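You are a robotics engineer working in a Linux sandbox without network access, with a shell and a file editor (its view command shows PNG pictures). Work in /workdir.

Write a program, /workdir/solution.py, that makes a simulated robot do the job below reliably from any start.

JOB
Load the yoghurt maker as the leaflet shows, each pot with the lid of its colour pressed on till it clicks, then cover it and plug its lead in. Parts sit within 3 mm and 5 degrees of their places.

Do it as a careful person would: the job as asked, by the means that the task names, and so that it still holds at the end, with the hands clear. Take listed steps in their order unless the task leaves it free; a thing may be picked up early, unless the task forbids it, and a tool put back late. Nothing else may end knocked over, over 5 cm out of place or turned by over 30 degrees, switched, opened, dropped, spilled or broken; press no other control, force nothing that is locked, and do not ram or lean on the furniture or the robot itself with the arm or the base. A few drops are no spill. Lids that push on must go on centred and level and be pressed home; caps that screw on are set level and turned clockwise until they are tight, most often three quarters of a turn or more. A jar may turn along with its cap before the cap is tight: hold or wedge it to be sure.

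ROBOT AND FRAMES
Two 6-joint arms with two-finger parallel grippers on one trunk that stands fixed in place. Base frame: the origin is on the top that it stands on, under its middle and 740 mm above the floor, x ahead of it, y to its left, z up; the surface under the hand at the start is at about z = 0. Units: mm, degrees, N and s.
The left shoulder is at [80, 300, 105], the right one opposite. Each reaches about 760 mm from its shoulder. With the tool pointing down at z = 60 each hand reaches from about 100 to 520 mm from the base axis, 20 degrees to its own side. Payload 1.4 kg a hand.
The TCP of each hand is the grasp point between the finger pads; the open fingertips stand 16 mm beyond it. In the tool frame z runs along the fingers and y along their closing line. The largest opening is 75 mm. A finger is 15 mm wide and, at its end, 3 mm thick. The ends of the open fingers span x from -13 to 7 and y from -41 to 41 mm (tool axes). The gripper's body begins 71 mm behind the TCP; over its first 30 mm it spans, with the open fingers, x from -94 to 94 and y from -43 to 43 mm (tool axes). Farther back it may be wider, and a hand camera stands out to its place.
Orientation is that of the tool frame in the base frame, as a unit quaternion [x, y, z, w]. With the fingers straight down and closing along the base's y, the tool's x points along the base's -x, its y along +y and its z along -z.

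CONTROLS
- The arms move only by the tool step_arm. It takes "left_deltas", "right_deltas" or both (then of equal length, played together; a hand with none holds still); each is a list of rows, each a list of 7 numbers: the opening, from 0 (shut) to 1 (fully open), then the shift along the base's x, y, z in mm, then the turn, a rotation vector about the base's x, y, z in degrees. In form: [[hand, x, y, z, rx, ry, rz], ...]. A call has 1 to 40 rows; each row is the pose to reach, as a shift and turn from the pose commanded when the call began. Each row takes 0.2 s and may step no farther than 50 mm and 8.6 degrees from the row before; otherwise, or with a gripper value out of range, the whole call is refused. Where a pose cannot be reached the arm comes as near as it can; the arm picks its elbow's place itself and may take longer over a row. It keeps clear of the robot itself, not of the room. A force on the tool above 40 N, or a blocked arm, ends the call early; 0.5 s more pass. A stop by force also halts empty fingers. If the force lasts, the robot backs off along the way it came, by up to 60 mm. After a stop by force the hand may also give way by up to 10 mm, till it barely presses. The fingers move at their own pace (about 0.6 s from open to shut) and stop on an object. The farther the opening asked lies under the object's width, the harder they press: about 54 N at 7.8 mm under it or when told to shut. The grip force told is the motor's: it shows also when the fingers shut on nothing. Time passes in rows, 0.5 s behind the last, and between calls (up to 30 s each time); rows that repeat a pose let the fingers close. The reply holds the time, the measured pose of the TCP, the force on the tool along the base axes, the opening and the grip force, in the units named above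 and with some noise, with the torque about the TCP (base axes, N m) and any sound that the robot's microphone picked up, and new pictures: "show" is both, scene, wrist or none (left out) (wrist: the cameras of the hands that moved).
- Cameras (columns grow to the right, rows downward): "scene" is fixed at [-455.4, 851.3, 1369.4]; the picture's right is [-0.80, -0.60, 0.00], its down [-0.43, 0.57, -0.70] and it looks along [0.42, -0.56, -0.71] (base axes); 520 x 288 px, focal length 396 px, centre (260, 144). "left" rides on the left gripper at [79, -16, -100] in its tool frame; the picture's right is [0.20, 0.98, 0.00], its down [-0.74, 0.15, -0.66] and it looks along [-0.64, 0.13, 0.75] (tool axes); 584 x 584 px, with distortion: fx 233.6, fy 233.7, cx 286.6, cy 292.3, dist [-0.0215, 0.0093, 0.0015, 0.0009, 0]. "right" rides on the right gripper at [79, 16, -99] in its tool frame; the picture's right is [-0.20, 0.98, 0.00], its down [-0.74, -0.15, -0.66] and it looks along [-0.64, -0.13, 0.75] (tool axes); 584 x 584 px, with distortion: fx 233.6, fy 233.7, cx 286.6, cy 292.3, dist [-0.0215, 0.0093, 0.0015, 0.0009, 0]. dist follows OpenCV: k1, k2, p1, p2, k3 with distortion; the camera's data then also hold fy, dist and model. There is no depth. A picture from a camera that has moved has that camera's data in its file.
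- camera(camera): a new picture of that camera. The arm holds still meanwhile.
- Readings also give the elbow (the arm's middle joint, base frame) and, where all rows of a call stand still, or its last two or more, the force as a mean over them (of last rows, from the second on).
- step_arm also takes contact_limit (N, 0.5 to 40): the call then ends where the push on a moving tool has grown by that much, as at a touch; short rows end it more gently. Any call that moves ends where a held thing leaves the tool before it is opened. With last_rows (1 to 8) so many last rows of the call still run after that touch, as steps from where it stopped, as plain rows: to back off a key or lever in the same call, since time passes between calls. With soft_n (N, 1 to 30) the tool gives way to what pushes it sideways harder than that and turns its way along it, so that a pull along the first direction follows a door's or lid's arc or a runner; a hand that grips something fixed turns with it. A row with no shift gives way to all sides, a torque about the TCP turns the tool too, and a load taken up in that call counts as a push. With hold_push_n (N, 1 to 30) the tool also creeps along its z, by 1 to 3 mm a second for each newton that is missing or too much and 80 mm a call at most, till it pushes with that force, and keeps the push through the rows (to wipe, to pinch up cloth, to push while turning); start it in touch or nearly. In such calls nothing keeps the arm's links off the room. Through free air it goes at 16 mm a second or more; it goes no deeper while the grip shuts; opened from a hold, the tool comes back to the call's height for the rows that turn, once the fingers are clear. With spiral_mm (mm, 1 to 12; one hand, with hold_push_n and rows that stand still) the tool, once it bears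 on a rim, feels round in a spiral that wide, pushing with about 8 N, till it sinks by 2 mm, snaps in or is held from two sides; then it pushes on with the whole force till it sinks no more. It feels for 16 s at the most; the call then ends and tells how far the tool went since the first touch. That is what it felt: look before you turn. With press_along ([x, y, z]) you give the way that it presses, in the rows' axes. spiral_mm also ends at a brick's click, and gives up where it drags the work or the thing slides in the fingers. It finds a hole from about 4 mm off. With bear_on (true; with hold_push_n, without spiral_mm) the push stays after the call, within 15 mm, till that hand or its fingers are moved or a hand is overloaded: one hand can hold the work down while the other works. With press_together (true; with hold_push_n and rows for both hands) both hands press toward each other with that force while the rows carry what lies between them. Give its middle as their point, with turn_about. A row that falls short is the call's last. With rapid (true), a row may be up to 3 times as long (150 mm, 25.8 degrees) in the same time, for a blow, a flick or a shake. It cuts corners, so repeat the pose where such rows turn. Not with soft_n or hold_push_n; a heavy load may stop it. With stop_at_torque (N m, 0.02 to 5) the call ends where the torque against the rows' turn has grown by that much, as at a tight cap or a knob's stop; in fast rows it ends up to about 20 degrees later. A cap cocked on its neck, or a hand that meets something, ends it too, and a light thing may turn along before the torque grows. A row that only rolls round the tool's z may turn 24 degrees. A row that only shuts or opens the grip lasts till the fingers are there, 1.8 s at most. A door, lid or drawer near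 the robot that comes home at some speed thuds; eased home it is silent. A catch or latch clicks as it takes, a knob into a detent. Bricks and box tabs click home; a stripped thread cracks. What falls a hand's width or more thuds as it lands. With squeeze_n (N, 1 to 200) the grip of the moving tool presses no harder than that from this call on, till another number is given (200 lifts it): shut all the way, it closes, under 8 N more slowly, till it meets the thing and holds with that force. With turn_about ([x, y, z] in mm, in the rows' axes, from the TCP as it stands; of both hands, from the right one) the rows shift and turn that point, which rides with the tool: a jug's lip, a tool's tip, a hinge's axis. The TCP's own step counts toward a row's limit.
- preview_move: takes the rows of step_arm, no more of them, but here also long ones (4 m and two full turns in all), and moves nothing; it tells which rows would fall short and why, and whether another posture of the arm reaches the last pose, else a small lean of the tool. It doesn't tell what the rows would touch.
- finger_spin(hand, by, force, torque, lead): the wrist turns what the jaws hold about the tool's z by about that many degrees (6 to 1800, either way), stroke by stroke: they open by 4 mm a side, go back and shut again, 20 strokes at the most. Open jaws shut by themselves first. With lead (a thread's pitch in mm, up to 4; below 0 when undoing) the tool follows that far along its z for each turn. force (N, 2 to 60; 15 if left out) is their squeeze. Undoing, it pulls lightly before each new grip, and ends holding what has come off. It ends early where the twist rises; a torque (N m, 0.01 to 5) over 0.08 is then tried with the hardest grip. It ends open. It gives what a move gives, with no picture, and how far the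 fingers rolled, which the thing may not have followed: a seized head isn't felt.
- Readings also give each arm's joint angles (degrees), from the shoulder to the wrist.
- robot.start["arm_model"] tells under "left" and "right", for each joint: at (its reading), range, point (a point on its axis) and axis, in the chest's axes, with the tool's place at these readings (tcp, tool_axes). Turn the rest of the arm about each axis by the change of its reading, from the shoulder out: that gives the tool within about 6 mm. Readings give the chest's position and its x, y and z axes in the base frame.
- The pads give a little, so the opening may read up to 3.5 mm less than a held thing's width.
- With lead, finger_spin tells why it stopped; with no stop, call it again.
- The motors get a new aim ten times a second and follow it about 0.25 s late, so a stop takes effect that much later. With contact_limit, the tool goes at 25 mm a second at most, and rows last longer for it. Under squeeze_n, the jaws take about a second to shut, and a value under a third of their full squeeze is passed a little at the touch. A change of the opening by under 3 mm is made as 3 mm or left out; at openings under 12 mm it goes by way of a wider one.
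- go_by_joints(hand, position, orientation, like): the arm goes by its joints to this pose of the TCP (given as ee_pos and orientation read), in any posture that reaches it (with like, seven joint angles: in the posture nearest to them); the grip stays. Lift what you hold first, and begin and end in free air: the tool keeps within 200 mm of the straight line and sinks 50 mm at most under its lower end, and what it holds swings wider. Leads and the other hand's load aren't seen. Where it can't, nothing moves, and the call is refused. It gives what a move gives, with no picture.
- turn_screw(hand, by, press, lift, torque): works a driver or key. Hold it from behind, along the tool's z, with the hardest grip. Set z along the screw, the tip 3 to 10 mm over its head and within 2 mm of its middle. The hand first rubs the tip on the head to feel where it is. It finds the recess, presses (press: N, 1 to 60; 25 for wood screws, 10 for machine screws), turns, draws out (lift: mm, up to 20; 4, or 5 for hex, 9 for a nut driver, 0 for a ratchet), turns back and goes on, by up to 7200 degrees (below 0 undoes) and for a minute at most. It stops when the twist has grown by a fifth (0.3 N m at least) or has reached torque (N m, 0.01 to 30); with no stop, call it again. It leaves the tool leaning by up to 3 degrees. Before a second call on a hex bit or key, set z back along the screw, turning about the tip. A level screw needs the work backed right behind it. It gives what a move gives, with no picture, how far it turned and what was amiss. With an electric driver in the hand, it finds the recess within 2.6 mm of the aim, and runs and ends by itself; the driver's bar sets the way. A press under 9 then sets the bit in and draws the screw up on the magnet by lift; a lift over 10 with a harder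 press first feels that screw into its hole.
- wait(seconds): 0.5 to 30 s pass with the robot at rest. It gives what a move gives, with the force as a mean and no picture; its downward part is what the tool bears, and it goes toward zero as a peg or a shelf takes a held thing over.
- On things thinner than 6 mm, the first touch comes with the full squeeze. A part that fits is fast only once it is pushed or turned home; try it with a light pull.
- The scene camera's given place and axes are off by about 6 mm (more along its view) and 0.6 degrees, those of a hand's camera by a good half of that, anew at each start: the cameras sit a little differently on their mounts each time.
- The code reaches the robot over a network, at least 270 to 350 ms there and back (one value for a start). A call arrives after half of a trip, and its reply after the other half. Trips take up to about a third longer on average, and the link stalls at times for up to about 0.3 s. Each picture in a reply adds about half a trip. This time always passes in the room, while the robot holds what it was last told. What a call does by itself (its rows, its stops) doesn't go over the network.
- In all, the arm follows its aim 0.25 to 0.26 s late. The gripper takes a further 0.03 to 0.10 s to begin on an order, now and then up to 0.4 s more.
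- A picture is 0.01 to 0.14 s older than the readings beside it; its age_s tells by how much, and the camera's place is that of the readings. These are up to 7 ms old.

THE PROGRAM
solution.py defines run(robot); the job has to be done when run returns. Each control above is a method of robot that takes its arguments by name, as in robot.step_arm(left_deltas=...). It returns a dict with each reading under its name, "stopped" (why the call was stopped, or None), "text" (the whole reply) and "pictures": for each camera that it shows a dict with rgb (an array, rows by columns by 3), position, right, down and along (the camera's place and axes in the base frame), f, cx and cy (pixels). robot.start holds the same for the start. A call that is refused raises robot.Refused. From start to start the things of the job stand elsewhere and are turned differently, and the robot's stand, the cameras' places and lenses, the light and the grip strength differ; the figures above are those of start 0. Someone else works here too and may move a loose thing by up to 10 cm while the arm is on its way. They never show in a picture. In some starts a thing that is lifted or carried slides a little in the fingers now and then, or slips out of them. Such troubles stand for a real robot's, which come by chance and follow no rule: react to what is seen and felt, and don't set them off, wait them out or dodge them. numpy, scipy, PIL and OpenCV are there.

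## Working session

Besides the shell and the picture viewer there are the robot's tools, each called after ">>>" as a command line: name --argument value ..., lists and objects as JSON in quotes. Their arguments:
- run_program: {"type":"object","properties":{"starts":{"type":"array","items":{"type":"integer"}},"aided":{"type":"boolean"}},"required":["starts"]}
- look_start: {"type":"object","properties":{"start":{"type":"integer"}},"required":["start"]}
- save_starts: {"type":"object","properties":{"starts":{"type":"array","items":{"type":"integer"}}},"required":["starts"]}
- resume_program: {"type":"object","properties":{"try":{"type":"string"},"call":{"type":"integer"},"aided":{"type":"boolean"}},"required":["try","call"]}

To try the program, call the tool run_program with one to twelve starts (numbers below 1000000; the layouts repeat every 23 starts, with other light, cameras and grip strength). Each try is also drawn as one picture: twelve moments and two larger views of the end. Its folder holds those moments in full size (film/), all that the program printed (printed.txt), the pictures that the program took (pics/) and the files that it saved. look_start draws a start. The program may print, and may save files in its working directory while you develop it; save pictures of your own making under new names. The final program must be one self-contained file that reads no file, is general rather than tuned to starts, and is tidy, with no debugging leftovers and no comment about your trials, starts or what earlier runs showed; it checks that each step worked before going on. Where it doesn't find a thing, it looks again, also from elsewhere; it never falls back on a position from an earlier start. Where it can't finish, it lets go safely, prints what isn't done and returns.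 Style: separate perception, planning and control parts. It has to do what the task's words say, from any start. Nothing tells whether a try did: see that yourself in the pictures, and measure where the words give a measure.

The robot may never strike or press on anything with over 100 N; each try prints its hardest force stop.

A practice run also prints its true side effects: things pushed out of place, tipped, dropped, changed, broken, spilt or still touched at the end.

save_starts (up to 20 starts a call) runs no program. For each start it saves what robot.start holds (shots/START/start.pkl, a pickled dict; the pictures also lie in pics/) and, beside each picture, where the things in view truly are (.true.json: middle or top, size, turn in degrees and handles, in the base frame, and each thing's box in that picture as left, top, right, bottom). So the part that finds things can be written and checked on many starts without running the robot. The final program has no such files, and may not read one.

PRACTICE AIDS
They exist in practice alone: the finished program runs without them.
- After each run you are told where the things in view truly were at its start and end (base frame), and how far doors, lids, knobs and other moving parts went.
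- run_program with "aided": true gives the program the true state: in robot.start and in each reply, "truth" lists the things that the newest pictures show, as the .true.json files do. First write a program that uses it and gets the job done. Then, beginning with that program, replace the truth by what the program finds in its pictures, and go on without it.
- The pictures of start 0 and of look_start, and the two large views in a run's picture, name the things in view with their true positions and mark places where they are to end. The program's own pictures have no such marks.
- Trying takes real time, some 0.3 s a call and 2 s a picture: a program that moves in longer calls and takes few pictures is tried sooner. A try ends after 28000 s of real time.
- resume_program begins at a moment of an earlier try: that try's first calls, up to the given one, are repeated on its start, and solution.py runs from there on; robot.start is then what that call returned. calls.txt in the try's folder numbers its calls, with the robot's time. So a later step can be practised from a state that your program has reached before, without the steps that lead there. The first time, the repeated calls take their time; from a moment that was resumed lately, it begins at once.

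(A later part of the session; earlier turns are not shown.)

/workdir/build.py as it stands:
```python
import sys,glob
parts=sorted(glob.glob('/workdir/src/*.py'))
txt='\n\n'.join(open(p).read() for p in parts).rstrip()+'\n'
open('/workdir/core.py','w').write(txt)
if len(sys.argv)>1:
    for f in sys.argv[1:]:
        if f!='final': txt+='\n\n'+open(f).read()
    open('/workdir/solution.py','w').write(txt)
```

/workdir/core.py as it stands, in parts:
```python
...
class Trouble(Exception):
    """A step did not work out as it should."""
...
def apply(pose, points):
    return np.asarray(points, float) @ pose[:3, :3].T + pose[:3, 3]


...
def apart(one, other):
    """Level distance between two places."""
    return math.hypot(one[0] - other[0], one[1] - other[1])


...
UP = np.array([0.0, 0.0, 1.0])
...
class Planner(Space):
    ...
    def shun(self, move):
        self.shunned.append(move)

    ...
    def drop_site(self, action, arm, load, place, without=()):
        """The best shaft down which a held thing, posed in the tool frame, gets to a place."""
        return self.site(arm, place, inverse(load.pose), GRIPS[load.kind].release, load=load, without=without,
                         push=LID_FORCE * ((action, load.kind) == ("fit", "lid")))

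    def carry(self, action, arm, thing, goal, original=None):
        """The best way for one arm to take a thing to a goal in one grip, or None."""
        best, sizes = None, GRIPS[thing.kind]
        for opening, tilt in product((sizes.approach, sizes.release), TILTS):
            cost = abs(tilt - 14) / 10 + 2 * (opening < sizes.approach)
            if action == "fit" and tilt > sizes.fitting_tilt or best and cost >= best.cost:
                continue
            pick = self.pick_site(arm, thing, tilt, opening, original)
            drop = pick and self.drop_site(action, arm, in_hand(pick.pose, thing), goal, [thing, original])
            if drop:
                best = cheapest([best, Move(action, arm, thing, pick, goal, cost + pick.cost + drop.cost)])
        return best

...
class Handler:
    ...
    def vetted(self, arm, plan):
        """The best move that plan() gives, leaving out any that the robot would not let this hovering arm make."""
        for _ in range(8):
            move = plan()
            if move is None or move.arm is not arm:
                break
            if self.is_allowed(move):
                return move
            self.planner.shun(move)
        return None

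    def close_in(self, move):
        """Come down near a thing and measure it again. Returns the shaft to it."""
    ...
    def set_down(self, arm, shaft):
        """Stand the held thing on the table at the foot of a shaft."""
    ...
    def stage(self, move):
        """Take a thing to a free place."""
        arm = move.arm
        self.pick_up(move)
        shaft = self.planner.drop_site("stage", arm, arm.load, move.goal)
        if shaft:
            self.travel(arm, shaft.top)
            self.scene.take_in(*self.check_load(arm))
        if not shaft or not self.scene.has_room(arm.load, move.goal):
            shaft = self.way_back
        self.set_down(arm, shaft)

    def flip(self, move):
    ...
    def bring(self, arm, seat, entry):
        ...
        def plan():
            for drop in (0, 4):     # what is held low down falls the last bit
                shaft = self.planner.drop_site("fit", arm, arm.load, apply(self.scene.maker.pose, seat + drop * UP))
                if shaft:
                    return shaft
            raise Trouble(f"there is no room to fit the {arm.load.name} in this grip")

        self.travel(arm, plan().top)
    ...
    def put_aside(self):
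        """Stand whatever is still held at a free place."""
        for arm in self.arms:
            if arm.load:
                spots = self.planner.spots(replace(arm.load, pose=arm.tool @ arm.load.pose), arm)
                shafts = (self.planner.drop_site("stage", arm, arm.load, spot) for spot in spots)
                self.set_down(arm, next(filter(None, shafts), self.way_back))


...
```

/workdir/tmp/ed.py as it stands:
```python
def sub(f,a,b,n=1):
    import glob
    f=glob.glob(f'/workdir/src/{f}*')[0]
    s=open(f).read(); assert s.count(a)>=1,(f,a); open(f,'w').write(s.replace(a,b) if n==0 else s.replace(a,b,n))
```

```bash
cd /workdir && W=200 ./trc 074_start125 360 450 | grep -v drift | cut -c1-170
```

```text
360 651s  sink 0.75 off [ 1.3 -0.8] F [-6.   0.5 10.8]
361 653s   bear 6.0 [ 0.5 -0.5  0.3  0.1 -0.6  0.3] [-1.2  1.3  7.2] False
362 654s   bear 9.0 [ 0.3  0.  -0.9  0.1 -0.4  0.4] [-3.4  0.8 10.8] False
363 656s ! heard: snap
363 656s   bear 12.0 [-0.7  0.3 -4.  -0.2 -0.1  0.3] [-2.5 -0.3 13. ] True
364 658s   bear 0 [ 0.7 -0.2  0.1 -0.3 -1.   0.3] [-2.1  0.4  4.9] True
368 664s  admit True 0.91/43 [ 1.2 -0.2  0.2] ([ 356., -300.,   76.]), 0)
368 664s STEP 10 lid_pot ('purple', 2) cpu83
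368 664s plan 3 fit right purple lid [126.1 -45.1   0. ] t15/0 [ 306.  -263.4   77.1] 3.01
370 682s  confirm purple lid True [126.8 -41.9  -2. ] 0.93/43 ([115., -45.,   0.]), 0)
370 682s plan 1 fit right purple lid [126.8 -41.9  -2. ] t15/0 [ 306.  -263.4   77.1] 3.01
373 692s  confirm purple lid True [125.7 -41.   -0.7] 1.00/46 ([115., -45.,   0.]), 0)
380 701s  sink -0.35 off [-0.3  0.1] F [0.2 0.3 3.4]
384 707s  load [ 0.3  0.2 11.3] pitch 13.97 lean 1.0 [126.7 -40.7  59.9] 1.00/36 1.00/36 w 54.2 ([115., -44.,  59.]), 0)
386 713s  load [ 0.2  0.3 11.5] pitch 14.48 lean 0.22 [ 308.9 -264.5  118.9] 0.94/34 0.94/34 w 54.2 ([ 296., -266.,  120.]), 0)
386 713s  maker True [ 366.8 -298.3   -0. ] 90.25 0.66/230 n2 ([ 357.2, -302.5,    0. ]), 90.0)
388 716s  load [ 0.3  0.3 11.3] pitch 14.29 lean 0.49 [ 302.  -265.1  108.2] 0.92/33 0.92/33 w 54.2 ([ 289., -266.,  109.]), 0)
388 716s  maker True [ 366.7 -298.4   -0. ] 90.31 0.65/205 n2 ([ 357.2, -302.5,    0. ]), 90.0)
390 719s  load [-0.2  0.5 12.1] pitch 12.47 lean 1.82 [ 305.1 -262.9   96.3] 0.83/30 0.97/35 w 54.2 ([ 291., -264.,   98.]), 0)
390 719s  maker True [ 367.  -298.2   -0.4] 90.29 0.70/214 n2 ([ 357.2, -302.5,    0. ]), 90.0)
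397 729s  sink 1.25 off [0.4 0. ] F [-0.1  0.  12.6]
398 731s   bear 6.0 [-0.8 -0.1  1.6 -0.  -0.4 -0.1] [ 1.3 -0.2 12.4] False
399 732s   bear 9.0 [-0.6  0.5  1.5 -0.  -0.3  0.1] [-0.7 -0.6 12.6] False
400 734s   bear 12.0 [-1.   0.4  1.2 -0.  -0.2  0.1] [ 1.2 -0.9 17.6] False
401 735s   bear 15.0 [-1.2 -0.3 -0.2 -0.  -0.3 -0.1] [ 1.8  0.5 22.5] False
402 736s   bear 18.0 [-1.9  0.3 -2.9 -0.1  0.4  0.1] [ 0.7 -0.8 23.6] False
403 738s   bear 21.0 [-2.3 -0.8 -3.6 -0.1  0.4 -0.2] [-0.2  0.3 35. ] False
404 740s   bear 0 [ 0.1 -0.5  0.9  0.2 -0.5 -0.1] [-1.5  0.3 16.6] False
404 740s TROUBLE lid_pot the lid does not click
408 750s  load [ 0.3  0.5 12.3] pitch 0.72 lean 15.55 [124.2 -39.9  30.7] 0.61/22 1.00/34 w 53.9 ([112., -47.,  32.]), 13)
412 756s  sink 4.06 off [ 0.5 -0.3] F [ 0.8  1.5 12.2]
416 761s plan 3 fit right purple lid [127.3 -38.5   0. ] t15/0 [ 304.5 -262.5   76.1] 3.01
418 773s  confirm purple lid True [125.2 -48.1  -1.7] 0.93/43 ([113., -51.,   0.]), 0)
418 773s plan 1 fit right purple lid [125.2 -48.1  -1.7] t15/0 [ 304.5 -262.5   76.1] 3.01
421 781s  confirm purple lid True [125.9 -47.6  -0.6] 0.98/45 ([113., -51.,   0.]), 0)
426 788s  sink -0.47 off [ 0.3 -0.6] F [-0.5  0.3  4.5]
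430 794s  load [-0.7  0.2 11.1] pitch 13.79 lean 1.33 [125.9 -45.3  60.8] 1.00/36 1.00/36 w 53.9 ([114., -49.,  60.]), 1)
432 800s  load [-0.5  0.3 10.9] pitch 14.17 lean 0.44 [ 305.5 -264.2  117.2] 0.89/32 0.92/33 w 53.9 ([ 292., -265.,  118.]), 0)
432 800s  maker True [ 367.  -298.9    0.1] 89.91 0.62/207 n2 ([ 357.2, -301.5,    0. ]), 90.0)
434 805s  load [-1.   0.4 11.6] pitch 13.51 lean 0.38 [ 303.9 -264.8  106.4] 0.83/30 0.94/34 w 53.9 ([ 290., -266.,  108.]), 0)
434 805s  maker True [ 367.3 -299.     0.2] 89.8 0.65/200 n2 ([ 357.2, -301.5,    0. ]), 90.0)
437 809s  load [-1.4  0.5 12.4] pitch 11.83 lean 2.01 [ 306.  -262.2   96.4] 0.89/32 0.97/35 w 53.9 ([ 292., -264.,   99.]), 0)
437 809s  maker True [ 367.1 -298.    -0.6] 89.95 0.66/202 n2 ([ 357.2, -301.5,    0. ]), 90.0)
442 817s  sink 8.37 off [-2.1 -0.8] F [-2.1  1.3 20.5]
443 818s   bear 0 [-2.2  0.3  9.7 -0.1  0.6  0.1] [-2.4 -0.4  2.8] False
445 821s  load [-1.4  0.6 12.6] pitch 9.19 lean 2.36 [ 307.2 -261.1   97.3] 0.89/32 0.97/35 w 53.9 ([ 293., -262.,  100.]), 0)
445 821s  maker True [ 367.5 -299.    -0.9] 89.67 0.63/194 n2 ([ 357.2, -301.5,    0. ]), 90.0)
```

```bash
cd /workdir && PYTHONPATH=tmp python3 - <<'E'
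from ed import sub
sub('65','''    def carry(self, action, arm, thing, goal, original=None):''','''    def landing(self, action, arm, places):
        """A shaft for an arm's load at the first of these places that has one, or None.

        What is held so low down that the fingers would touch first may fall the last bit.
        """
        shafts = (self.drop_site(action, arm, arm.load, place + fall * UP) for place in places for fall in (0, 4))
        return next(filter(None, shafts), None)

    def carry(self, action, arm, thing, goal, original=None):''')
sub('75','''        shaft = self.planner.drop_site("stage", arm, arm.load, move.goal)
        if shaft:
''','''        shaft = self.planner.landing("stage", arm, [move.goal])
        if shaft:
''')
sub('75','''            shaft = self.way_back
        self.set_down(arm, shaft)
''','''            self.planner.shun(move)
            shaft = self.way_back
        self.set_down(arm, shaft)
''')
sub('75','''            for drop in (0, 4):     # what is held low down falls the last bit
                shaft = self.planner.drop_site("fit", arm, arm.load, apply(self.scene.maker.pose, seat + drop * UP))
                if shaft:
                    return shaft
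            raise Trouble(f"there is no room to fit the {arm.load.name} in this grip")
''','''            shaft = self.planner.landing("fit", arm, [apply(self.scene.maker.pose, seat)])
            if not shaft:
                raise Trouble(f"there is no room to fit the {arm.load.name} in this grip")
            return shaft
''')
sub('75','''                shafts = (self.planner.drop_site("stage", arm, arm.load, spot) for spot in spots)
                self.set_down(arm, next(filter(None, shafts), self.way_back))
''','''                self.set_down(arm, self.planner.landing("stage", arm, spots) or self.way_back)
''')
E
python3 build.py; python3 tmp/lint.py; ./mk 074_start122 12 13
for r in runs/074_start*; do echo $r; W=150 ./trc $(basename $r) | grep -E "STEP" | awk '{printf "%s ", $1-p; p=$1} END{print ""}'; done
```

```text
481 919s STEP 12 lid_pot ('purple', 6) cpu121
runs/074_start120
0 24 2 42 36 37 36 39 42 39 39 37 35 60 36 34 35 52 
runs/074_start121
0 24 68 40 40 37 39 37 37 39 43 35 33 37 35 37 38 54 
runs/074_start122
0 24 2 40 47 42 42 37 40 79 39 53 36 622 38 37 39 87 
runs/074_start123
0 24 69 37 37 44 41 37 37 39 63 33 36 64 35 38 69 52 
runs/074_start124
0 24 2 38 39 36 49 38 39 74 36 51 37 46 39 31 79 84 
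runs/074_start125
0 24 2 40 68 42 39 35 43 40 35 93 35 38 34 42 37 46 
runs/074_start126
0 24 2 39 48 71 39 37 36 36 34 35 38 64 32 33 37 47 
runs/074_start127
0 24 108 36 38 42 40 36 37 49 37 36 37 40 34 38 37 47 
runs/074_start128
0 24 41 39 49 41 51 39 38 41 37 40 44 72 40 37 78 146 
runs/074_start129
0 24 42 43 36 37 38 37 39 44 39 38 41 69 38 31 39 87 
```

```bash
cd /workdir && cat > tmp/slips.py <<'E'
from dev1 import *
import re
for d in sorted(glob.glob('runs/0[3-7]*')):
    if not os.path.exists(d+'/trace.txt') or not os.path.exists(d+'/views.pkl'): continue
    if d.split('/')[1][:3] in('070','071','072') : continue
    T=open(d+'/trace.txt').read().split('\n')
    ev=[l for l in T if 'left the tool' in l or 'TROUBLE' in l and 'slipped' in l]
    if not ev: continue
    V,log=pickle.load(open(d+'/views.pkl','rb')); log=dict(log); last=-9
    for l in ev:
        n=int(l.split()[0])
        if n-last<3: continue
        last=n
        vs=[x for x in V if x['n']<=n and x['load']]
        if not vs: continue
        x=vs[-1]; o=log[n]; p=np.array(o[x['arm']+'_ee_pos'])
        # time since grip
        k=n-1
        while k in log and (x['arm']+'_grip_width' not in log[k] or log[k][x['arm']+'_grasp_force']>5): k-=1
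        print(d[5:],n,x['load']['kind'],'pos',p.round(),'to maker',round(apart(p,x['maker']['pose'][:3,3])),'dt',round(o['time_s']-log[k]['time_s'],1) if k in log else None, re.findall(r'row \d+',l))
E
./py tmp/slips.py
```

```text
035_start17 462 lid pos [ 215. -150.  139.] to maker 206 dt 8.6 ['row 9']
035_start17 599 lid pos [252. 247.  53.] to maker 560 dt 3.4 ['row 3']
040_start21 152 pot pos [271. -81. 106.] to maker 310 dt 5.1 ['row 4']
042_start10 84 pot pos [ 542. -528.  102.] to maker 290 dt 5.0 ['row 4']
042_start10 148 pot pos [ 545. -530.   98.] to maker 292 dt 5.3 ['row 4']
042_start20 501 lid pos [208. -23. 133.] to maker 274 dt 7.9 ['row 5']
044_start8 755 plug pos [ 377. -210.   50.] to maker 178 dt 76.6 []
052_start52 264 pot pos [  89. -527.  104.] to maker 253 dt 6.6 []
052_start52 472 lid pos [ 168. -142.  137.] to maker 231 dt 8.4 ['row 6']
056_start50 281 pot pos [ 472. -473.  109.] to maker 211 dt 4.6 ['row 4']
056_start55 715 lid pos [762. 230. 127.] to maker 392 dt 4.1 ['row 4']
056_start56 481 lid pos [ 295. -111.  134.] to maker 202 dt 8.6 ['row 9']
056_start57 159 pot pos [ 582. -641.  111.] to maker 407 dt 5.4 ['row 4']
056_start57 492 lid pos [308. -79. 133.] to maker 230 dt 9.1 ['row 10']
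059_start56 326 lid pos [314. 258. 131.] to maker 557 dt 8.5 ['row 7']
059_start56 719 lid pos [178.  50.  50.] to maker 396 dt 10.6 ['row 19']
059_start56 1345 lid pos [203.  39. 128.] to maker 375 dt 8.2 ['row 6']
060_start56 401 lid pos [181.  48. 102.] to maker 392 dt 10.2 ['row 17']
064_start56 373 lid pos [180.  70.  25.] to maker 413 dt 28.5 ['row 4']
065_start56 1057 lid pos [172.   4.  39.] to maker 361 dt 3.3 ['row 3']
066_start56 449 lid pos [206. 157.  22.] to maker 484 dt 33.7 ['row 5']
067_start56 654 lid pos [147. 459. 173.] to maker 790 dt 1.8 ['row 3']
068_start100 300 pot pos [ 402. -629.  106.] to maker 322 dt 5.6 ['row 4']
068_start107 241 pot pos [ 460. -584.  107.] to maker 300 dt 5.2 ['row 4']
068_start107 548 lid pos [175.   3. 135.] to maker 354 dt 15.6 ['row 30']
069_start111 549 cover pos [470.   4. 176.] to maker 325 dt 8.6 ['row 7']
069_start117 121 pot pos [ 305. -476.  163.] to maker 177 dt 9.9 ['row 14']
069_start119 283 pot pos [ 130. -510.  108.] to maker 304 dt 6.4 []
073_start56 326 lid pos [298. 278. 132.] to maker 579 dt 9.6 ['row 7']
074_start120 426 lid pos [261.  -7. 150.] to maker 307 dt 12.7 ['row 21']
074_start125 91 pot pos [ 540. -529.  100.] to maker 288 dt 5.8 []
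```

```bash
cd /workdir && ./mk && cp -r src tmp/src_075
```

```text
(no output)
```

>>> run_program --starts '[130,131,132,133,134,135,136,137,138,145]' --aided true

```text
start 130: the program ran to its end; ended at 1336 s after 675 calls; force stops 0; side effects: none; picture: runs/075_start130/film.png
truly, at the start (base frame, mm): yoghurt maker middle [352.0, -292.0, 26.0], turned -90.0 degrees; plain yoghurt pot middle [536.0, -409.0, 32.0], turned 123.0 degrees; damson yoghurt pot middle [360.0, -554.0, 32.0], turned -113.0 degrees; quince yoghurt pot middle [459.0, -586.0, 32.0], turned -12.0 degrees; damson yoghurt pot middle [407.0, -703.0, 32.0], turned 42.0 degrees; quince yoghurt pot middle [171.0, -498.0, 32.0], turned 54.0 degrees; damson yoghurt pot middle [251.0, -767.0, 32.0], turned 162.0 degrees; quince yoghurt pot middle [543.0, -516.0, 32.0], turned -117.0 degrees; clear cover middle [521.0, 58.0, 42.0], turned -101.0 degrees; white pot lid middle [165.0, -154.0, 8.0], turned -150.0 degrees; purple pot lid middle [225.0, 130.0, 8.0], turned -27.0 degrees; yellow pot lid middle [162.0, -271.0, 8.0], turned -134.0 degrees; purple pot lid middle [258.0, -30.0, 8.0], turned 155.0 degrees; yellow pot lid middle [438.0, -474.0, 8.0], turned -94.0 degrees; purple pot lid middle [341.0, -12.0, 8.0], turned -88.0 degrees; yellow pot lid middle [338.0, 104.0, 8.0], turned 24.0 degrees
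truly, at the end (base frame, mm): yoghurt maker middle [353.0, -293.0, 26.0], turned -90.0 degrees; plain yoghurt pot middle [354.0, -300.0, 56.0], turned 136.0 degrees; damson yoghurt pot middle [292.0, -264.0, 56.0], turned -66.0 degrees; quince yoghurt pot middle [292.0, -336.0, 56.0], turned 31.0 degrees; damson yoghurt pot middle [417.0, -264.0, 56.0], turned 106.0 degrees; quince yoghurt pot middle [355.0, -229.0, 56.0], turned 113.0 degrees; damson yoghurt pot middle [355.0, -372.0, 56.0], turned 170.0 degrees; quince yoghurt pot middle [417.0, -336.0, 56.0], turned -99.0 degrees; clear cover middle [356.0, -300.0, 86.0], turned -139.0 degrees; white pot lid middle [354.0, -300.0, 84.0], turned -174.0 degrees; purple pot lid middle [292.0, -264.0, 84.0], turned -88.0 degrees; yellow pot lid middle [417.0, -336.0, 84.0], turned -134.0 degrees; purple pot lid middle [417.0, -264.0, 84.0], turned 107.0 degrees; yellow pot lid middle [355.0, -229.0, 84.0], turned -86.0 degrees; purple pot lid middle [355.0, -372.0, 84.0], turned -177.0 degrees; yellow pot lid middle [292.0, -336.0, 84.0], turned -25.0 degrees
The maker is loaded, covered and plugged in.
calls 675 time 1335.9 cpu 183

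start 131: the program ran to its end; ended at 1217 s after 650 calls; force stops 0; side effects: none; picture: runs/075_start131/film.png
truly, at the start (base frame, mm): yoghurt maker middle [352.0, -292.0, 26.0], turned -90.0 degrees; plain yoghurt pot middle [127.0, -432.0, 32.0], turned 57.0 degrees; damson yoghurt pot middle [165.0, -727.0, 32.0], turned 35.0 degrees; quince yoghurt pot middle [524.0, -377.0, 32.0], turned -88.0 degrees; damson yoghurt pot middle [408.0, -709.0, 32.0], turned -37.0 degrees; quince yoghurt pot middle [427.0, -464.0, 32.0], turned -94.0 degrees; damson yoghurt pot middle [169.0, -605.0, 32.0], turned 163.0 degrees; quince yoghurt pot middle [321.0, -490.0, 32.0], turned 25.0 degrees; clear cover middle [529.0, 72.0, 42.0], turned -72.0 degrees; white pot lid middle [322.0, 55.0, 8.0], turned -75.0 degrees; purple pot lid middle [165.0, 184.0, 8.0], turned -89.0 degrees; yellow pot lid middle [308.0, -47.0, 8.0], turned -101.0 degrees; purple pot lid middle [173.0, -145.0, 8.0], turned 130.0 degrees; yellow pot lid middle [511.0, -599.0, 8.0], turned -22.0 degrees; purple pot lid middle [134.0, -39.0, 8.0], turned -150.0 degrees; yellow pot lid middle [265.0, 156.0, 8.0], turned 179.0 degrees
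truly, at the end (base frame, mm): yoghurt maker middle [353.0, -293.0, 26.0], turned -90.0 degrees; damson yoghurt pot middle [354.0, -372.0, 56.0], turned 67.0 degrees; quince yoghurt pot middle [292.0, -336.0, 56.0], turned -72.0 degrees; damson yoghurt pot middle [292.0, -265.0, 56.0], turned -121.0 degrees; clear cover middle [357.0, -300.0, 86.0], turned -111.0 degrees; yellow pot lid middle [355.0, -229.0, 84.0], turned -148.0 degrees; purple pot lid middle [354.0, -372.0, 84.0], turned 47.0 degrees; purple pot lid middle [292.0, -265.0, 84.0], turned 145.0 degrees; yellow pot lid middle [292.0, -336.0, 84.0], turned 119.0 degrees
44 load_pot ('white', 0) the white pot has slipped out of the fingers
The maker is loaded, covered and plugged in.
calls 650 time 1216.7 cpu 113

start 132: the program ran to its end; ended at 1126 s after 616 calls; force stops 0; side effects: none; picture: runs/075_start132/film.png
truly, at the start (base frame, mm): yoghurt maker middle [352.0, -292.0, 26.0], turned -90.0 degrees; plain yoghurt pot middle [175.0, -343.0, 32.0], turned 142.0 degrees; damson yoghurt pot middle [399.0, -625.0, 32.0], turned -134.0 degrees; quince yoghurt pot middle [49.0, -482.0, 32.0], turned 24.0 degrees; damson yoghurt pot middle [523.0, -258.0, 32.0], turned 0.0 degrees; quince yoghurt pot middle [215.0, -534.0, 32.0], turned 1.0 degrees; damson yoghurt pot middle [282.0, -623.0, 32.0], turned -82.0 degrees; quince yoghurt pot middle [425.0, -480.0, 32.0], turned 83.0 degrees; clear cover middle [537.0, 31.0, 42.0], turned -94.0 degrees; white pot lid middle [356.0, 66.0, 8.0], turned 174.0 degrees; purple pot lid middle [182.0, 149.0, 8.0], turned -63.0 degrees; yellow pot lid middle [314.0, -27.0, 8.0], turned -98.0 degrees; purple pot lid middle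 [155.0, 54.0, 8.0], turned 59.0 degrees; yellow pot lid middle [388.0, -749.0, 8.0], turned -168.0 degrees; yellow pot lid middle [262.0, 240.0, 8.0], turned -87.0 degrees; lead plug middle [277.0, -120.0, 8.0], turned 90.0 degrees
truly, at the end (base frame, mm): yoghurt maker middle [353.0, -293.0, 26.0], turned -90.0 degrees; plain yoghurt pot middle [355.0, -300.0, 56.0], turned -171.0 degrees; damson yoghurt pot middle [355.0, -372.0, 56.0], turned -136.0 degrees; quince yoghurt pot middle [418.0, -335.0, 56.0], turned 128.0 degrees; damson yoghurt pot middle [417.0, -264.0, 56.0], turned 0.0 degrees; damson yoghurt pot middle [292.0, -264.0, 56.0], turned -17.0 degrees; quince yoghurt pot middle [293.0, -336.0, 56.0], turned 116.0 degrees; clear cover middle [356.0, -300.0, 86.0], turned -133.0 degrees; white pot lid middle [355.0, -300.0, 84.0], turned 121.0 degrees; purple pot lid middle [292.0, -264.0, 84.0], turned -131.0 degrees; yellow pot lid middle [354.0, -229.0, 84.0], turned -147.0 degrees; purple pot lid middle [417.0, -264.0, 84.0], turned -11.0 degrees; yellow pot lid middle [293.0, -336.0, 84.0], turned -108.0 degrees; purple pot lid middle [355.0, -372.0, 84.0], turned 7.0 degrees; yellow pot lid middle [418.0, -335.0, 84.0], turned -164.0 degrees
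The maker is loaded, covered and plugged in.
calls 616 time 1126.3 cpu 98

start 133: the program ran to its end; ended at 1171 s after 625 calls; force stops 0; side effects: none; picture: runs/075_start133/film.png
truly, at the start (base frame, mm): yoghurt maker middle [352.0, -242.0, 26.0], turned -90.0 degrees; plain yoghurt pot middle [180.0, -417.0, 32.0], turned 25.0 degrees; damson yoghurt pot middle [176.0, -227.0, 32.0], turned -155.0 degrees; quince yoghurt pot middle [484.0, -478.0, 32.0], turned -117.0 degrees; damson yoghurt pot middle [333.0, -537.0, 32.0], turned 132.0 degrees; quince yoghurt pot middle [447.0, -573.0, 32.0], turned 124.0 degrees; damson yoghurt pot middle [547.0, -580.0, 32.0], turned 116.0 degrees; quince yoghurt pot middle [279.0, -443.0, 32.0], turned 132.0 degrees; clear cover middle [517.0, 82.0, 42.0], turned -89.0 degrees; white pot lid middle [290.0, 49.0, 8.0], turned -128.0 degrees; purple pot lid middle [97.0, 125.0, 8.0], turned -94.0 degrees; yellow pot lid middle [196.0, 126.0, 8.0], turned -168.0 degrees; purple pot lid middle [130.0, -2.0, 8.0], turned -59.0 degrees; yellow pot lid middle [294.0, -674.0, 8.0], turned -15.0 degrees; purple pot lid middle [530.0, -227.0, 8.0], turned -5.0 degrees; yellow pot lid middle [327.0, 172.0, 8.0], turned 41.0 degrees
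truly, at the end (base frame, mm): yoghurt maker middle [353.0, -243.0, 26.0], turned -90.0 degrees; plain yoghurt pot middle [354.0, -250.0, 56.0], turned 109.0 degrees; damson yoghurt pot middle [354.0, -322.0, 56.0], turned -157.0 degrees; quince yoghurt pot middle [355.0, -178.0, 56.0], turned -86.0 degrees; damson yoghurt pot middle [292.0, -214.0, 56.0], turned 178.0 degrees; quince yoghurt pot middle [292.0, -286.0, 56.0], turned 163.0 degrees; damson yoghurt pot middle [417.0, -215.0, 56.0], turned 160.0 degrees; clear cover middle [356.0, -250.0, 86.0], turned -121.0 degrees; white pot lid middle [354.0, -250.0, 84.0], turned -175.0 degrees; purple pot lid middle [354.0, -322.0, 84.0], turned 162.0 degrees; yellow pot lid middle [292.0, -286.0, 84.0], turned 123.0 degrees; purple pot lid middle [292.0, -214.0, 84.0], turned -146.0 degrees; yellow pot lid middle [355.0, -178.0, 84.0], turned 50.0 degrees; purple pot lid middle [417.0, -215.0, 84.0], turned 44.0 degrees; yellow pot lid middle [418.0, -285.0, 84.0], turned -17.0 degrees; lead plug middle [355.0, -102.0, 23.0], turned -180.0 degrees
180 load_pot ('yellow', 1) the yellow pot is no longer where it was
The maker is loaded, covered and plugged in.
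calls 625 time 1170.8 cpu 113

start 134: the program ran to its end; ended at 519 s after 250 calls; force stops 4, the hardest at 58 N; side effects: none; picture: runs/075_start134/film.png
truly, at the start (base frame, mm): yoghurt maker middle [352.0, -292.0, 26.0], turned -90.0 degrees; plain yoghurt pot middle [115.0, -639.0, 32.0], turned 82.0 degrees; quince yoghurt pot middle [540.0, -297.0, 32.0], turned 13.0 degrees; damson yoghurt pot middle [377.0, -535.0, 32.0], turned 34.0 degrees; quince yoghurt pot middle [212.0, -465.0, 32.0], turned -74.0 degrees; damson yoghurt pot middle [347.0, -651.0, 32.0], turned -56.0 degrees; quince yoghurt pot middle [460.0, -673.0, 32.0], turned 53.0 degrees; clear cover middle [513.0, 34.0, 42.0], turned -86.0 degrees; white pot lid middle [328.0, 58.0, 8.0], turned -88.0 degrees; purple pot lid middle [152.0, -221.0, 8.0], turned 34.0 degrees; yellow pot lid middle [344.0, -54.0, 8.0], turned 70.0 degrees; purple pot lid middle [163.0, 27.0, 8.0], turned 91.0 degrees; yellow pot lid middle [487.0, -567.0, 8.0], turned 35.0 degrees; yellow pot lid middle [335.0, 226.0, 8.0], turned -52.0 degrees; lead plug middle [277.0, -120.0, 8.0], turned 90.0 degrees; cactus middle [645.0, 290.0, 81.0], turned -56.0 degrees
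truly, at the end (base frame, mm): yoghurt maker middle [353.0, -293.0, 26.0], turned -90.0 degrees; plain yoghurt pot middle [354.0, -300.0, 56.0], turned 163.0 degrees; damson yoghurt pot middle [344.0, -741.0, 32.0], turned -12.0 degrees; quince yoghurt pot middle [540.0, -297.0, 32.0], turned 13.0 degrees; damson yoghurt pot middle [319.0, -537.0, 32.0], turned 33.0 degrees; quince yoghurt pot middle [212.0, -465.0, 32.0], turned -74.0 degrees; damson yoghurt pot middle [294.0, -264.0, 56.0], turned -2.0 degrees; quince yoghurt pot middle [460.0, -673.0, 32.0], turned 53.0 degrees; clear cover middle [513.0, 34.0, 42.0], turned -86.0 degrees; purple pot lid middle [152.0, -221.0, 8.0], turned 34.0 degrees; purple pot lid middle [163.0, 27.0, 8.0], turned 91.0 degrees; yellow pot lid middle [487.0, -567.0, 8.0], turned 35.0 degrees; purple pot lid middle [234.0, 187.0, 8.0], turned 73.0 degrees; yellow pot lid middle [335.0, 226.0, 8.0], turned -52.0 degrees; lead plug middle [277.0, -120.0, 8.0], turned 90.0 degrees
84 load_pot ('purple', 2) the purple pot has slipped out of the fingers
114 load_pot ('purple', 2) the right arm was stopped
155 load_pot ('purple', 2) the right arm was stopped
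195 load_pot ('purple', 2) the right arm was stopped
232 load_pot ('purple', 2) the right arm was stopped
Could not put a purple pot in well 2: the right arm was stopped.
Not done: put a purple pot in well 2; put a purple pot in well 4; put a purple pot in well 6; put a yellow pot in well 1; put a yellow pot in well 3; put a yellow pot in well 5; press a white lid on the pot in well 0; press a purple lid on the pot in well 2; press a purple lid on the pot in well 4; press a purple lid on the pot in well 6; press a yellow lid on the pot in well 1; press a yellow lid on the pot in well 3; press a yellow lid on the pot in well 5; put the cover on; plug the lead in.
calls 250 time 518.4 cpu 53

start 135: the program ran to its end; ended at 1195 s after 654 calls; force stops 0; side effects: none; picture: runs/075_start135/film.png
truly, at the start (base frame, mm): yoghurt maker middle [352.0, -242.0, 26.0], turned -90.0 degrees; plain yoghurt pot middle [527.0, -242.0, 32.0], turned 90.0 degrees; damson yoghurt pot middle [305.0, -453.0, 32.0], turned -131.0 degrees; quince yoghurt pot middle [504.0, -412.0, 32.0], turned 99.0 degrees; damson yoghurt pot middle [526.0, -564.0, 32.0], turned 165.0 degrees; quince yoghurt pot middle [129.0, -422.0, 32.0], turned 177.0 degrees; damson yoghurt pot middle [332.0, -601.0, 32.0], turned 86.0 degrees; quince yoghurt pot middle [420.0, -467.0, 32.0], turned 126.0 degrees; clear cover middle [501.0, 59.0, 42.0], turned -89.0 degrees; white pot lid middle [164.0, -116.0, 8.0], turned 55.0 degrees; purple pot lid middle [268.0, 239.0, 8.0], turned 48.0 degrees; yellow pot lid middle [211.0, 14.0, 8.0], turned -95.0 degrees; purple pot lid middle [317.0, 153.0, 8.0], turned 177.0 degrees; yellow pot lid middle [179.0, -557.0, 8.0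], turned 131.0 degrees; purple pot lid middle [327.0, 52.0, 8.0], turned -62.0 degrees; yellow pot lid middle [443.0, 273.0, 8.0], turned 57.0 degrees
truly, at the end (base frame, mm): yoghurt maker middle [353.0, -243.0, 26.0], turned -90.0 degrees; plain yoghurt pot middle [354.0, -250.0, 56.0], turned 92.0 degrees; damson yoghurt pot middle [354.0, -322.0, 56.0], turned -104.0 degrees; quince yoghurt pot middle [292.0, -286.0, 56.0], turned 116.0 degrees; damson yoghurt pot middle [418.0, -214.0, 56.0], turned -153.0 degrees; quince yoghurt pot middle [417.0, -286.0, 56.0], turned -169.0 degrees; damson yoghurt pot middle [292.0, -214.0, 56.0], turned 137.0 degrees; quince yoghurt pot middle [355.0, -178.0, 56.0], turned 158.0 degrees; clear cover middle [356.0, -250.0, 86.0], turned -119.0 degrees; white pot lid middle [354.0, -250.0, 84.0], turned 6.0 degrees; purple pot lid middle [418.0, -214.0, 84.0], turned -21.0 degrees; yellow pot lid middle [355.0, -178.0, 84.0], turned -151.0 degrees; purple pot lid middle [354.0, -322.0, 84.0], turned 113.0 degrees; yellow pot lid middle [292.0, -286.0, 84.0], turned -162.0 degrees; purple pot lid middle [292.0, -214.0, 84.0], turned -110.0 degrees; yellow pot lid middle [417.0, -286.0, 84.0], turned -69.0 degrees
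The maker is loaded, covered and plugged in.
calls 654 time 1195.1 cpu 111

start 136: the program ran to its end; ended at 1822 s after 1014 calls; force stops 0; side effects: none; picture: runs/075_start136/film.png
truly, at the start (base frame, mm): yoghurt maker middle [467.0, 180.0, 26.0], turned -135.0 degrees; plain yoghurt pot middle [53.0, 83.0, 32.0], turned -61.0 degrees; damson yoghurt pot middle [271.0, -87.0, 32.0], turned -143.0 degrees; quince yoghurt pot middle [285.0, 92.0, 32.0], turned -144.0 degrees; damson yoghurt pot middle [433.0, -77.0, 32.0], turned 6.0 degrees; quince yoghurt pot middle [236.0, 235.0, 32.0], turned -4.0 degrees; damson yoghurt pot middle [358.0, -12.0, 32.0], turned -144.0 degrees; quince yoghurt pot middle [169.0, -11.0, 32.0], turned -74.0 degrees; clear cover middle [813.0, 287.0, 42.0], turned -133.0 degrees; white pot lid middle [593.0, 423.0, 8.0], turned -141.0 degrees; purple pot lid middle [698.0, 405.0, 8.0], turned -66.0 degrees; yellow pot lid middle [504.0, 452.0, 8.0], turned 144.0 degrees; purple pot lid middle [370.0, 408.0, 8.0], turned 143.0 degrees; yellow pot lid middle [142.0, -139.0, 8.0], turned -126.0 degrees; purple pot lid middle [426.0, 554.0, 8.0], turned -51.0 degrees; yellow pot lid middle [756.0, 509.0, 8.0], turned -95.0 degrees
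truly, at the end (base frame, mm): yoghurt maker middle [466.0, 169.0, 26.0], turned -103.0 degrees; plain yoghurt pot middle [468.0, 161.0, 56.0], turned 43.0 degrees; damson yoghurt pot middle [413.0, 211.0, 56.0], turned -95.0 degrees; quince yoghurt pot middle [482.0, 232.0, 56.0], turned -111.0 degrees; damson yoghurt pot middle [535.0, 183.0, 56.0], turned 37.0 degrees; quince yoghurt pot middle [519.0, 112.0, 56.0], turned -22.0 degrees; quince yoghurt pot middle [398.0, 140.0, 56.0], turned -13.0 degrees; clear cover middle [468.0, 162.0, 86.0], turned -153.0 degrees; white pot lid middle [468.0, 161.0, 84.0], turned -173.0 degrees; purple pot lid middle [535.0, 183.0, 84.0], turned -151.0 degrees; yellow pot lid middle [398.0, 140.0, 84.0], turned 114.0 degrees; purple pot lid middle [450.0, 91.0, 84.0], turned 111.0 degrees; yellow pot lid middle [482.0, 232.0, 84.0], turned -55.0 degrees; purple pot lid middle [413.0, 211.0, 84.0], turned -99.0 degrees; yellow pot lid middle [519.0, 112.0, 84.0], turned -116.0 degrees; lead plug middle [501.0, 305.0, 23.0], turned 167.0 degrees
The maker is loaded, covered and plugged in.
calls 1014 time 1821.8 cpu 124

start 137: the program ran to its end; ended at 1586 s after 816 calls; force stops 0; side effects: none; picture: runs/075_start137/film.png
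truly, at the start (base frame, mm): yoghurt maker middle [396.0, 110.0, 26.0], turned -135.0 degrees; plain yoghurt pot middle [99.0, 116.0, 32.0], turned -107.0 degrees; damson yoghurt pot middle [125.0, 3.0, 32.0], turned 4.0 degrees; quince yoghurt pot middle [550.0, -5.0, 32.0], turned 27.0 degrees; damson yoghurt pot middle [314.0, -100.0, 32.0], turned 68.0 degrees; quince yoghurt pot middle [210.0, -165.0, 32.0], turned -110.0 degrees; damson yoghurt pot middle [37.0, -121.0, 32.0], turned 5.0 degrees; quince yoghurt pot middle [447.0, -88.0, 32.0], turned 33.0 degrees; clear cover middle [773.0, 248.0, 42.0], turned -135.0 degrees; white pot lid middle [751.0, 480.0, 8.0], turned -71.0 degrees; purple pot lid middle [645.0, 513.0, 8.0], turned -16.0 degrees; yellow pot lid middle [432.0, 377.0, 8.0], turned -48.0 degrees; purple pot lid middle [212.0, 208.0, 8.0], turned 0.0 degrees; yellow pot lid middle [195.0, 51.0, 8.0], turned -46.0 degrees; purple pot lid middle [574.0, 319.0, 8.0], turned -130.0 degrees; yellow pot lid middle [524.0, 493.0, 8.0], turned -155.0 degrees
truly, at the end (base frame, mm): yoghurt maker middle [395.0, 101.0, 26.0], turned -128.0 degrees; damson yoghurt pot middle [464.0, 82.0, 56.0], turned 42.0 degrees; damson yoghurt pot middle [365.0, 160.0, 56.0], turned 87.0 degrees; quince yoghurt pot middle [436.0, 149.0, 56.0], turned -75.0 degrees; quince yoghurt pot middle [321.0, 104.0, 56.0], turned 26.0 degrees; clear cover middle [393.0, 93.0, 86.0], turned -134.0 degrees; white pot lid middle [392.0, 93.0, 84.0], turned -128.0 degrees; purple pot lid middle [464.0, 82.0, 84.0], turned -65.0 degrees; yellow pot lid middle [436.0, 149.0, 84.0], turned -96.0 degrees; purple pot lid middle [365.0, 160.0, 84.0], turned -39.0 degrees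; yellow pot lid middle [321.0, 104.0, 84.0], turned -21.0 degrees; purple pot lid middle [348.0, 36.0, 84.0], turned -174.0 degrees; yellow pot lid middle [419.0, 26.0, 84.0], turned 145.0 degrees; lead plug middle [484.0, 209.0, 23.0], turned 142.0 degrees; succulent middle [194.0, -506.0, 53.0], turned 3.0 degrees
90 load_pot ('purple', 2) the purple pot is no longer where it was
135 load_pot ('purple', 4) the left hand finds no free way
The maker is loaded, covered and plugged in.
calls 816 time 1585.6 cpu 112

start 138: the program ran to its end; ended at 1442 s after 757 calls; force stops 0; side effects: none; picture: runs/075_start138/film.png
truly, at the start (base frame, mm): yoghurt maker middle [265.0, -302.0, 26.0], turned -8.0 degrees; plain yoghurt pot middle [523.0, -390.0, 32.0], turned -179.0 degrees; damson yoghurt pot middle [516.0, -531.0, 32.0], turned 77.0 degrees; quince yoghurt pot middle [536.0, -301.0, 32.0], turned -174.0 degrees; damson yoghurt pot middle [256.0, -509.0, 32.0], turned -35.0 degrees; quince yoghurt pot middle [398.0, -483.0, 32.0], turned -178.0 degrees; damson yoghurt pot middle [325.0, -618.0, 32.0], turned -151.0 degrees; quince yoghurt pot middle [450.0, -658.0, 32.0], turned 9.0 degrees; clear cover middle [532.0, 22.0, 42.0], turned -87.0 degrees; white pot lid middle [115.0, -119.0, 8.0], turned 88.0 degrees; yellow pot lid middle [340.0, -21.0, 8.0], turned 10.0 degrees; purple pot lid middle [272.0, 75.0, 8.0], turned 78.0 degrees; yellow pot lid middle [157.0, -634.0, 8.0], turned 173.0 degrees; purple pot lid middle [459.0, -210.0, 8.0], turned -87.0 degrees; yellow pot lid middle [350.0, 219.0, 8.0], turned -57.0 degrees; lead plug middle [277.0, -120.0, 8.0], turned 90.0 degrees
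truly, at the end (base frame, mm): yoghurt maker middle [294.0, -294.0, 26.0], turned -100.0 degrees; plain yoghurt pot middle [295.0, -302.0, 56.0], turned -169.0 degrees; damson yoghurt pot middle [361.0, -277.0, 56.0], turned 108.0 degrees; quince yoghurt pot middle [228.0, -326.0, 56.0], turned -123.0 degrees; damson yoghurt pot middle [239.0, -257.0, 56.0], turned 11.0 degrees; quince yoghurt pot middle [307.0, -232.0, 56.0], turned -164.0 degrees; damson yoghurt pot middle [282.0, -373.0, 56.0], turned -105.0 degrees; quince yoghurt pot middle [349.0, -348.0, 56.0], turned 38.0 degrees; clear cover middle [296.0, -302.0, 86.0], turned -123.0 degrees; white pot lid middle [295.0, -302.0, 84.0], turned 29.0 degrees; purple pot lid middle [361.0, -277.0, 84.0], turned 27.0 degrees; yellow pot lid middle [307.0, -232.0, 84.0], turned -50.0 degrees; purple pot lid middle [239.0, -257.0, 84.0], turned 15.0 degrees; yellow pot lid middle [349.0, -348.0, 84.0], turned 17.0 degrees; purple pot lid middle [282.0, -373.0, 84.0], turned -164.0 degrees; yellow pot lid middle [228.0, -326.0, 84.0], turned -83.0 degrees
562 lid_pot ('yellow', 3) the right arm was stopped
The maker is loaded, covered and plugged in.
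calls 757 time 1442.1 cpu 148

start 145: the program ran to its end; ended at 1425 s after 786 calls; force stops 0; side effects: none; picture: runs/075_start145/film.png
truly, at the start (base frame, mm): yoghurt maker middle [396.0, 180.0, 26.0], turned -135.0 degrees; plain yoghurt pot middle [318.0, -160.0, 32.0], turned -103.0 degrees; damson yoghurt pot middle [184.0, 212.0, 32.0], turned 165.0 degrees; quince yoghurt pot middle [221.0, 94.0, 32.0], turned -159.0 degrees; damson yoghurt pot middle [86.0, -82.0, 32.0], turned -55.0 degrees; quince yoghurt pot middle [29.0, 103.0, 32.0], turned 154.0 degrees; damson yoghurt pot middle [195.0, -1.0, 32.0], turned -28.0 degrees; quince yoghurt pot middle [304.0, -29.0, 32.0], turned -100.0 degrees; clear cover middle [752.0, 298.0, 42.0], turned -136.0 degrees; white pot lid middle [540.0, 694.0, 8.0], turned -22.0 degrees; purple pot lid middle [593.0, 391.0, 8.0], turned 68.0 degrees; yellow pot lid middle [318.0, 345.0, 8.0], turned -51.0 degrees; purple pot lid middle [651.0, 505.0, 8.0], turned 123.0 degrees; yellow pot lid middle [390.0, -78.0, 8.0], turned -95.0 degrees; purple pot lid middle [592.0, 104.0, 8.0], turned -11.0 degrees; yellow pot lid middle [471.0, 499.0, 8.0], turned 29.0 degrees
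truly, at the end (base frame, mm): yoghurt maker middle [396.0, 181.0, 26.0], turned -135.0 degrees; plain yoghurt pot middle [392.0, 174.0, 56.0], turned -62.0 degrees; damson yoghurt pot middle [341.0, 124.0, 56.0], turned 135.0 degrees; quince yoghurt pot middle [323.0, 194.0, 56.0], turned -147.0 degrees; damson yoghurt pot middle [461.0, 155.0, 56.0], turned 57.0 degrees; quince yoghurt pot middle [411.0, 104.0, 56.0], turned -164.0 degrees; damson yoghurt pot middle [374.0, 243.0, 56.0], turned -3.0 degrees; quince yoghurt pot middle [443.0, 224.0, 56.0], turned -41.0 degrees; clear cover middle [393.0, 174.0, 86.0], turned -145.0 degrees; white pot lid middle [392.0, 174.0, 84.0], turned -96.0 degrees; purple pot lid middle [374.0, 243.0, 84.0], turned 15.0 degrees; yellow pot lid middle [443.0, 224.0, 84.0], turned -41.0 degrees; purple pot lid middle [461.0, 155.0, 84.0], turned 83.0 degrees; yellow pot lid middle [411.0, 104.0, 84.0], turned -90.0 degrees; purple pot lid middle [341.0, 124.0, 84.0], turned -40.0 degrees; yellow pot lid middle [323.0, 194.0, 84.0], turned -39.0 degrees
656 put_cover_on () the left arm was stopped
The maker is loaded, covered and plugged in.
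calls 786 time 1425.1 cpu 148
```

```bash
cd /workdir; W=210 ./trc 075_start134 62 130 | grep -v drift; echo; W=210 ./trc 075_start137 118 142 | grep -v drift;  echo; W=210 ./trc 075_start145 650 665 | grep -v drift; echo; W=210 ./trc 075_start138 558 570 | grep -v drift
```

```text
63 165s  admit True 0.51/36 [ 0.6  0.6 -2. ] ([ 354., -300.,   24.]), 0)
63 165s STEP 3 load_pot ('purple', 2) cpu39
63 165s plan 3 fit right purple pot [ 351.2 -655.1    0. ] t15/0 [ 294.7 -265.3   25.6] 0.95
65 173s  confirm purple pot True [ 348.8 -653.2    1.3] 0.88/64 ([ 347., -651.,    0.]), 0)
65 173s plan 1 fit right purple pot [ 348.8 -653.2    1.3] t15/0 [ 294.7 -265.3   25.6] 0.95
68 178s  confirm purple pot True [ 347.9 -654.3    2.3] 0.90/66 ([ 347., -651.,    0.]), 0)
78 191s  sink -0.61 off [-0.   0.1] F [ 1.8 -1.3  1.7]
82 197s  load [ 1.   0.1 39.8] pitch 14.88 lean 0.26 [ 348.2 -654.3   61.6] 0.94/50 0.94/50 w 52.8 ([ 347., -652.,   59.]), 1)
84 205s TROUBLE load_pot the purple pot has slipped out of the fingers
87 210s lookout [ 293.  -264.7    0. ]
89 213s plan 2 fit right purple pot [ 380.5 -535.8    0. ] t15/0 [ 294.7 -265.3   25.6] 0.95
91 223s plan 1 fit right purple pot [ 342.6 -747.7    0. ] t25/0 [ 294.7 -265.3   25.6] 2.14
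93 230s  confirm purple pot True [ 343.4 -744.3    2.9] 0.89/66 ([ 341., -743.,    0.]), 0)
93 230s plan 1 fit right purple pot [ 343.4 -744.3    2.9] t25/0 [ 294.7 -265.3   25.6] 2.04
96 235s  confirm purple pot True [ 343.4 -744.9    4.3] 0.92/68 ([ 341., -743.,    0.]), 0)
107 250s  sink 0.12 off [-0.4  0.1] F [ 2.3 -3.8 -0.8]
111 256s  load [-0.4  0.1 37.3] pitch 23.82 lean 0.92 [ 342.8 -745.    66.2] 0.21/12 0.95/52 w 53.2 ([ 341., -743.,   62.]), 1)
113 265s  load [-0.6  0.1 37.4] pitch 23.61 lean 0.16 [ 293.5 -266.4  117.2] 0.98/54 0.98/54 w 53.2 ([ 290., -265.,  117.]), 0)
113 265s  maker True [ 356.6 -301.4    2. ] 89.5 0.78/158 n2 ([ 357.2, -302.5,    0. ]), 90.0)
114 268s ! stopped in row 8 (right hand): the force on the tool passed its limit at 47 N (the readings are from after the stop); the commanded pose is now the measured one
114 268s TROUBLE load_pot the right arm was stopped
118 281s  load [-0.5  0.2 36.9] pitch 24.38 lean 1.76 [ 336.2 -741.7   31.2] 0.91/50 0.91/50 w 53.2 ([ 334., -741.,   25.]), 3)
127 293s  sink -3.04 off [-0.2  0.2] F [ 0.1  0.1 10. ]

119 270s  load [-0.3 -0.3 37.6] pitch 13.88 lean 0.27 [361.5 157.9  60.7] 0.88/46 0.91/48 w 53.0 ([364., 161.,  59.]), 0)
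119 270s  maker True [387.6  91.4   3.4] 50.73 0.74/107 n2 ([392.5,  90.9,   0. ]), 52.0)
129 284s  sink -2.48 off [-0.2  0.1] F [ 1.1 -0.8 11.1]
133 291s  admit True 0.88/64 [ 0.3 -0.  -2.2] ([365., 161.,  24.]), 0)
133 291s STEP 4 load_pot ('purple', 4) cpu44
133 291s plan 2 fit left purple pot [121.1   0.6   0.9] t15/-15 [342.1  35.6  27.4] 1.96
135 298s plan 1 fit left purple pot [  31.1 -122.9    0. ] t35/-76 [342.1  35.6  27.4] 6.68
135 298s TROUBLE load_pot the left hand finds no free way
137 303s plan 1 fit left purple pot [  31.1 -122.9    0. ] t35/-45 [342.1  35.6  27.4] 7.39
139 310s  confirm purple pot True [  30.  -123.1    3.7] 0.92/68 ([  37., -121.,    0.]), 0)
139 310s plan 1 fit left purple pot [  30.  -123.1    3.7] t35/-61 [342.1  35.6  27.4] 6.92
142 316s  confirm purple pot True [  30.9 -122.2    3.4] 0.95/70 ([  37., -121.,    0.]), 0)

654 1177s  sink -2.57 off [-0.4  0.3] F [ 4.6  0.4 -0.9]
656 1181s ! stopped in row 4 (left hand): the held thing left the tool; the commanded pose is now the measured one
656 1181s TROUBLE put_cover_on the left arm was stopped
657 1182s lookout [739.5 294.2   0. ]
659 1190s  confirm cover True [745. 293.   4.] 0.87/46 ([752., 299.,   0.]), 0)
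660 1192s plan 1 stage left cover [745. 293.   4.] t60/-15 [345. 450.   0.] 7.51
662 1201s  confirm cover True [746.  291.9   6.4] 0.98/43 ([752., 299.,   0.]), 0)
662 1201s plan 1 stage left cover [746.  291.9   6.4] t60/-15 [345. 450.   0.] 7.61
665 1205s  confirm cover True [745.4 292.1   6.2] 1.00/44 ([752., 299.,   0.]), 0)

561 1073s  load [-0.1  0.1 11.8] pitch 9.27 lean 0.52 [ 156.  -637.9   59.2] 1.00/36 1.00/36 w 54.7 ([ 157., -634.,   56.]), 0)
562 1077s ! stopped in row 12 (right hand): the held thing left the tool; the commanded pose is now the measured one
562 1077s TROUBLE lid_pot the right arm was stopped
564 1080s lookout [ 115.8 -460.6    0. ]
566 1082s plan 1 fit right yellow lid [349.8 218.4   0. ] t35/0 [ 226.3 -331.3   75.8] 7.46
570 1098s  confirm yellow lid True [349.7 218.7   5.3] 1.00/47 ([350., 219.,   0.]), 0)
570 1098s plan 1 fit right yellow lid [349.7 218.7   5.3] t35/0 [ 226.3 -331.3   75.8] 7.46
```

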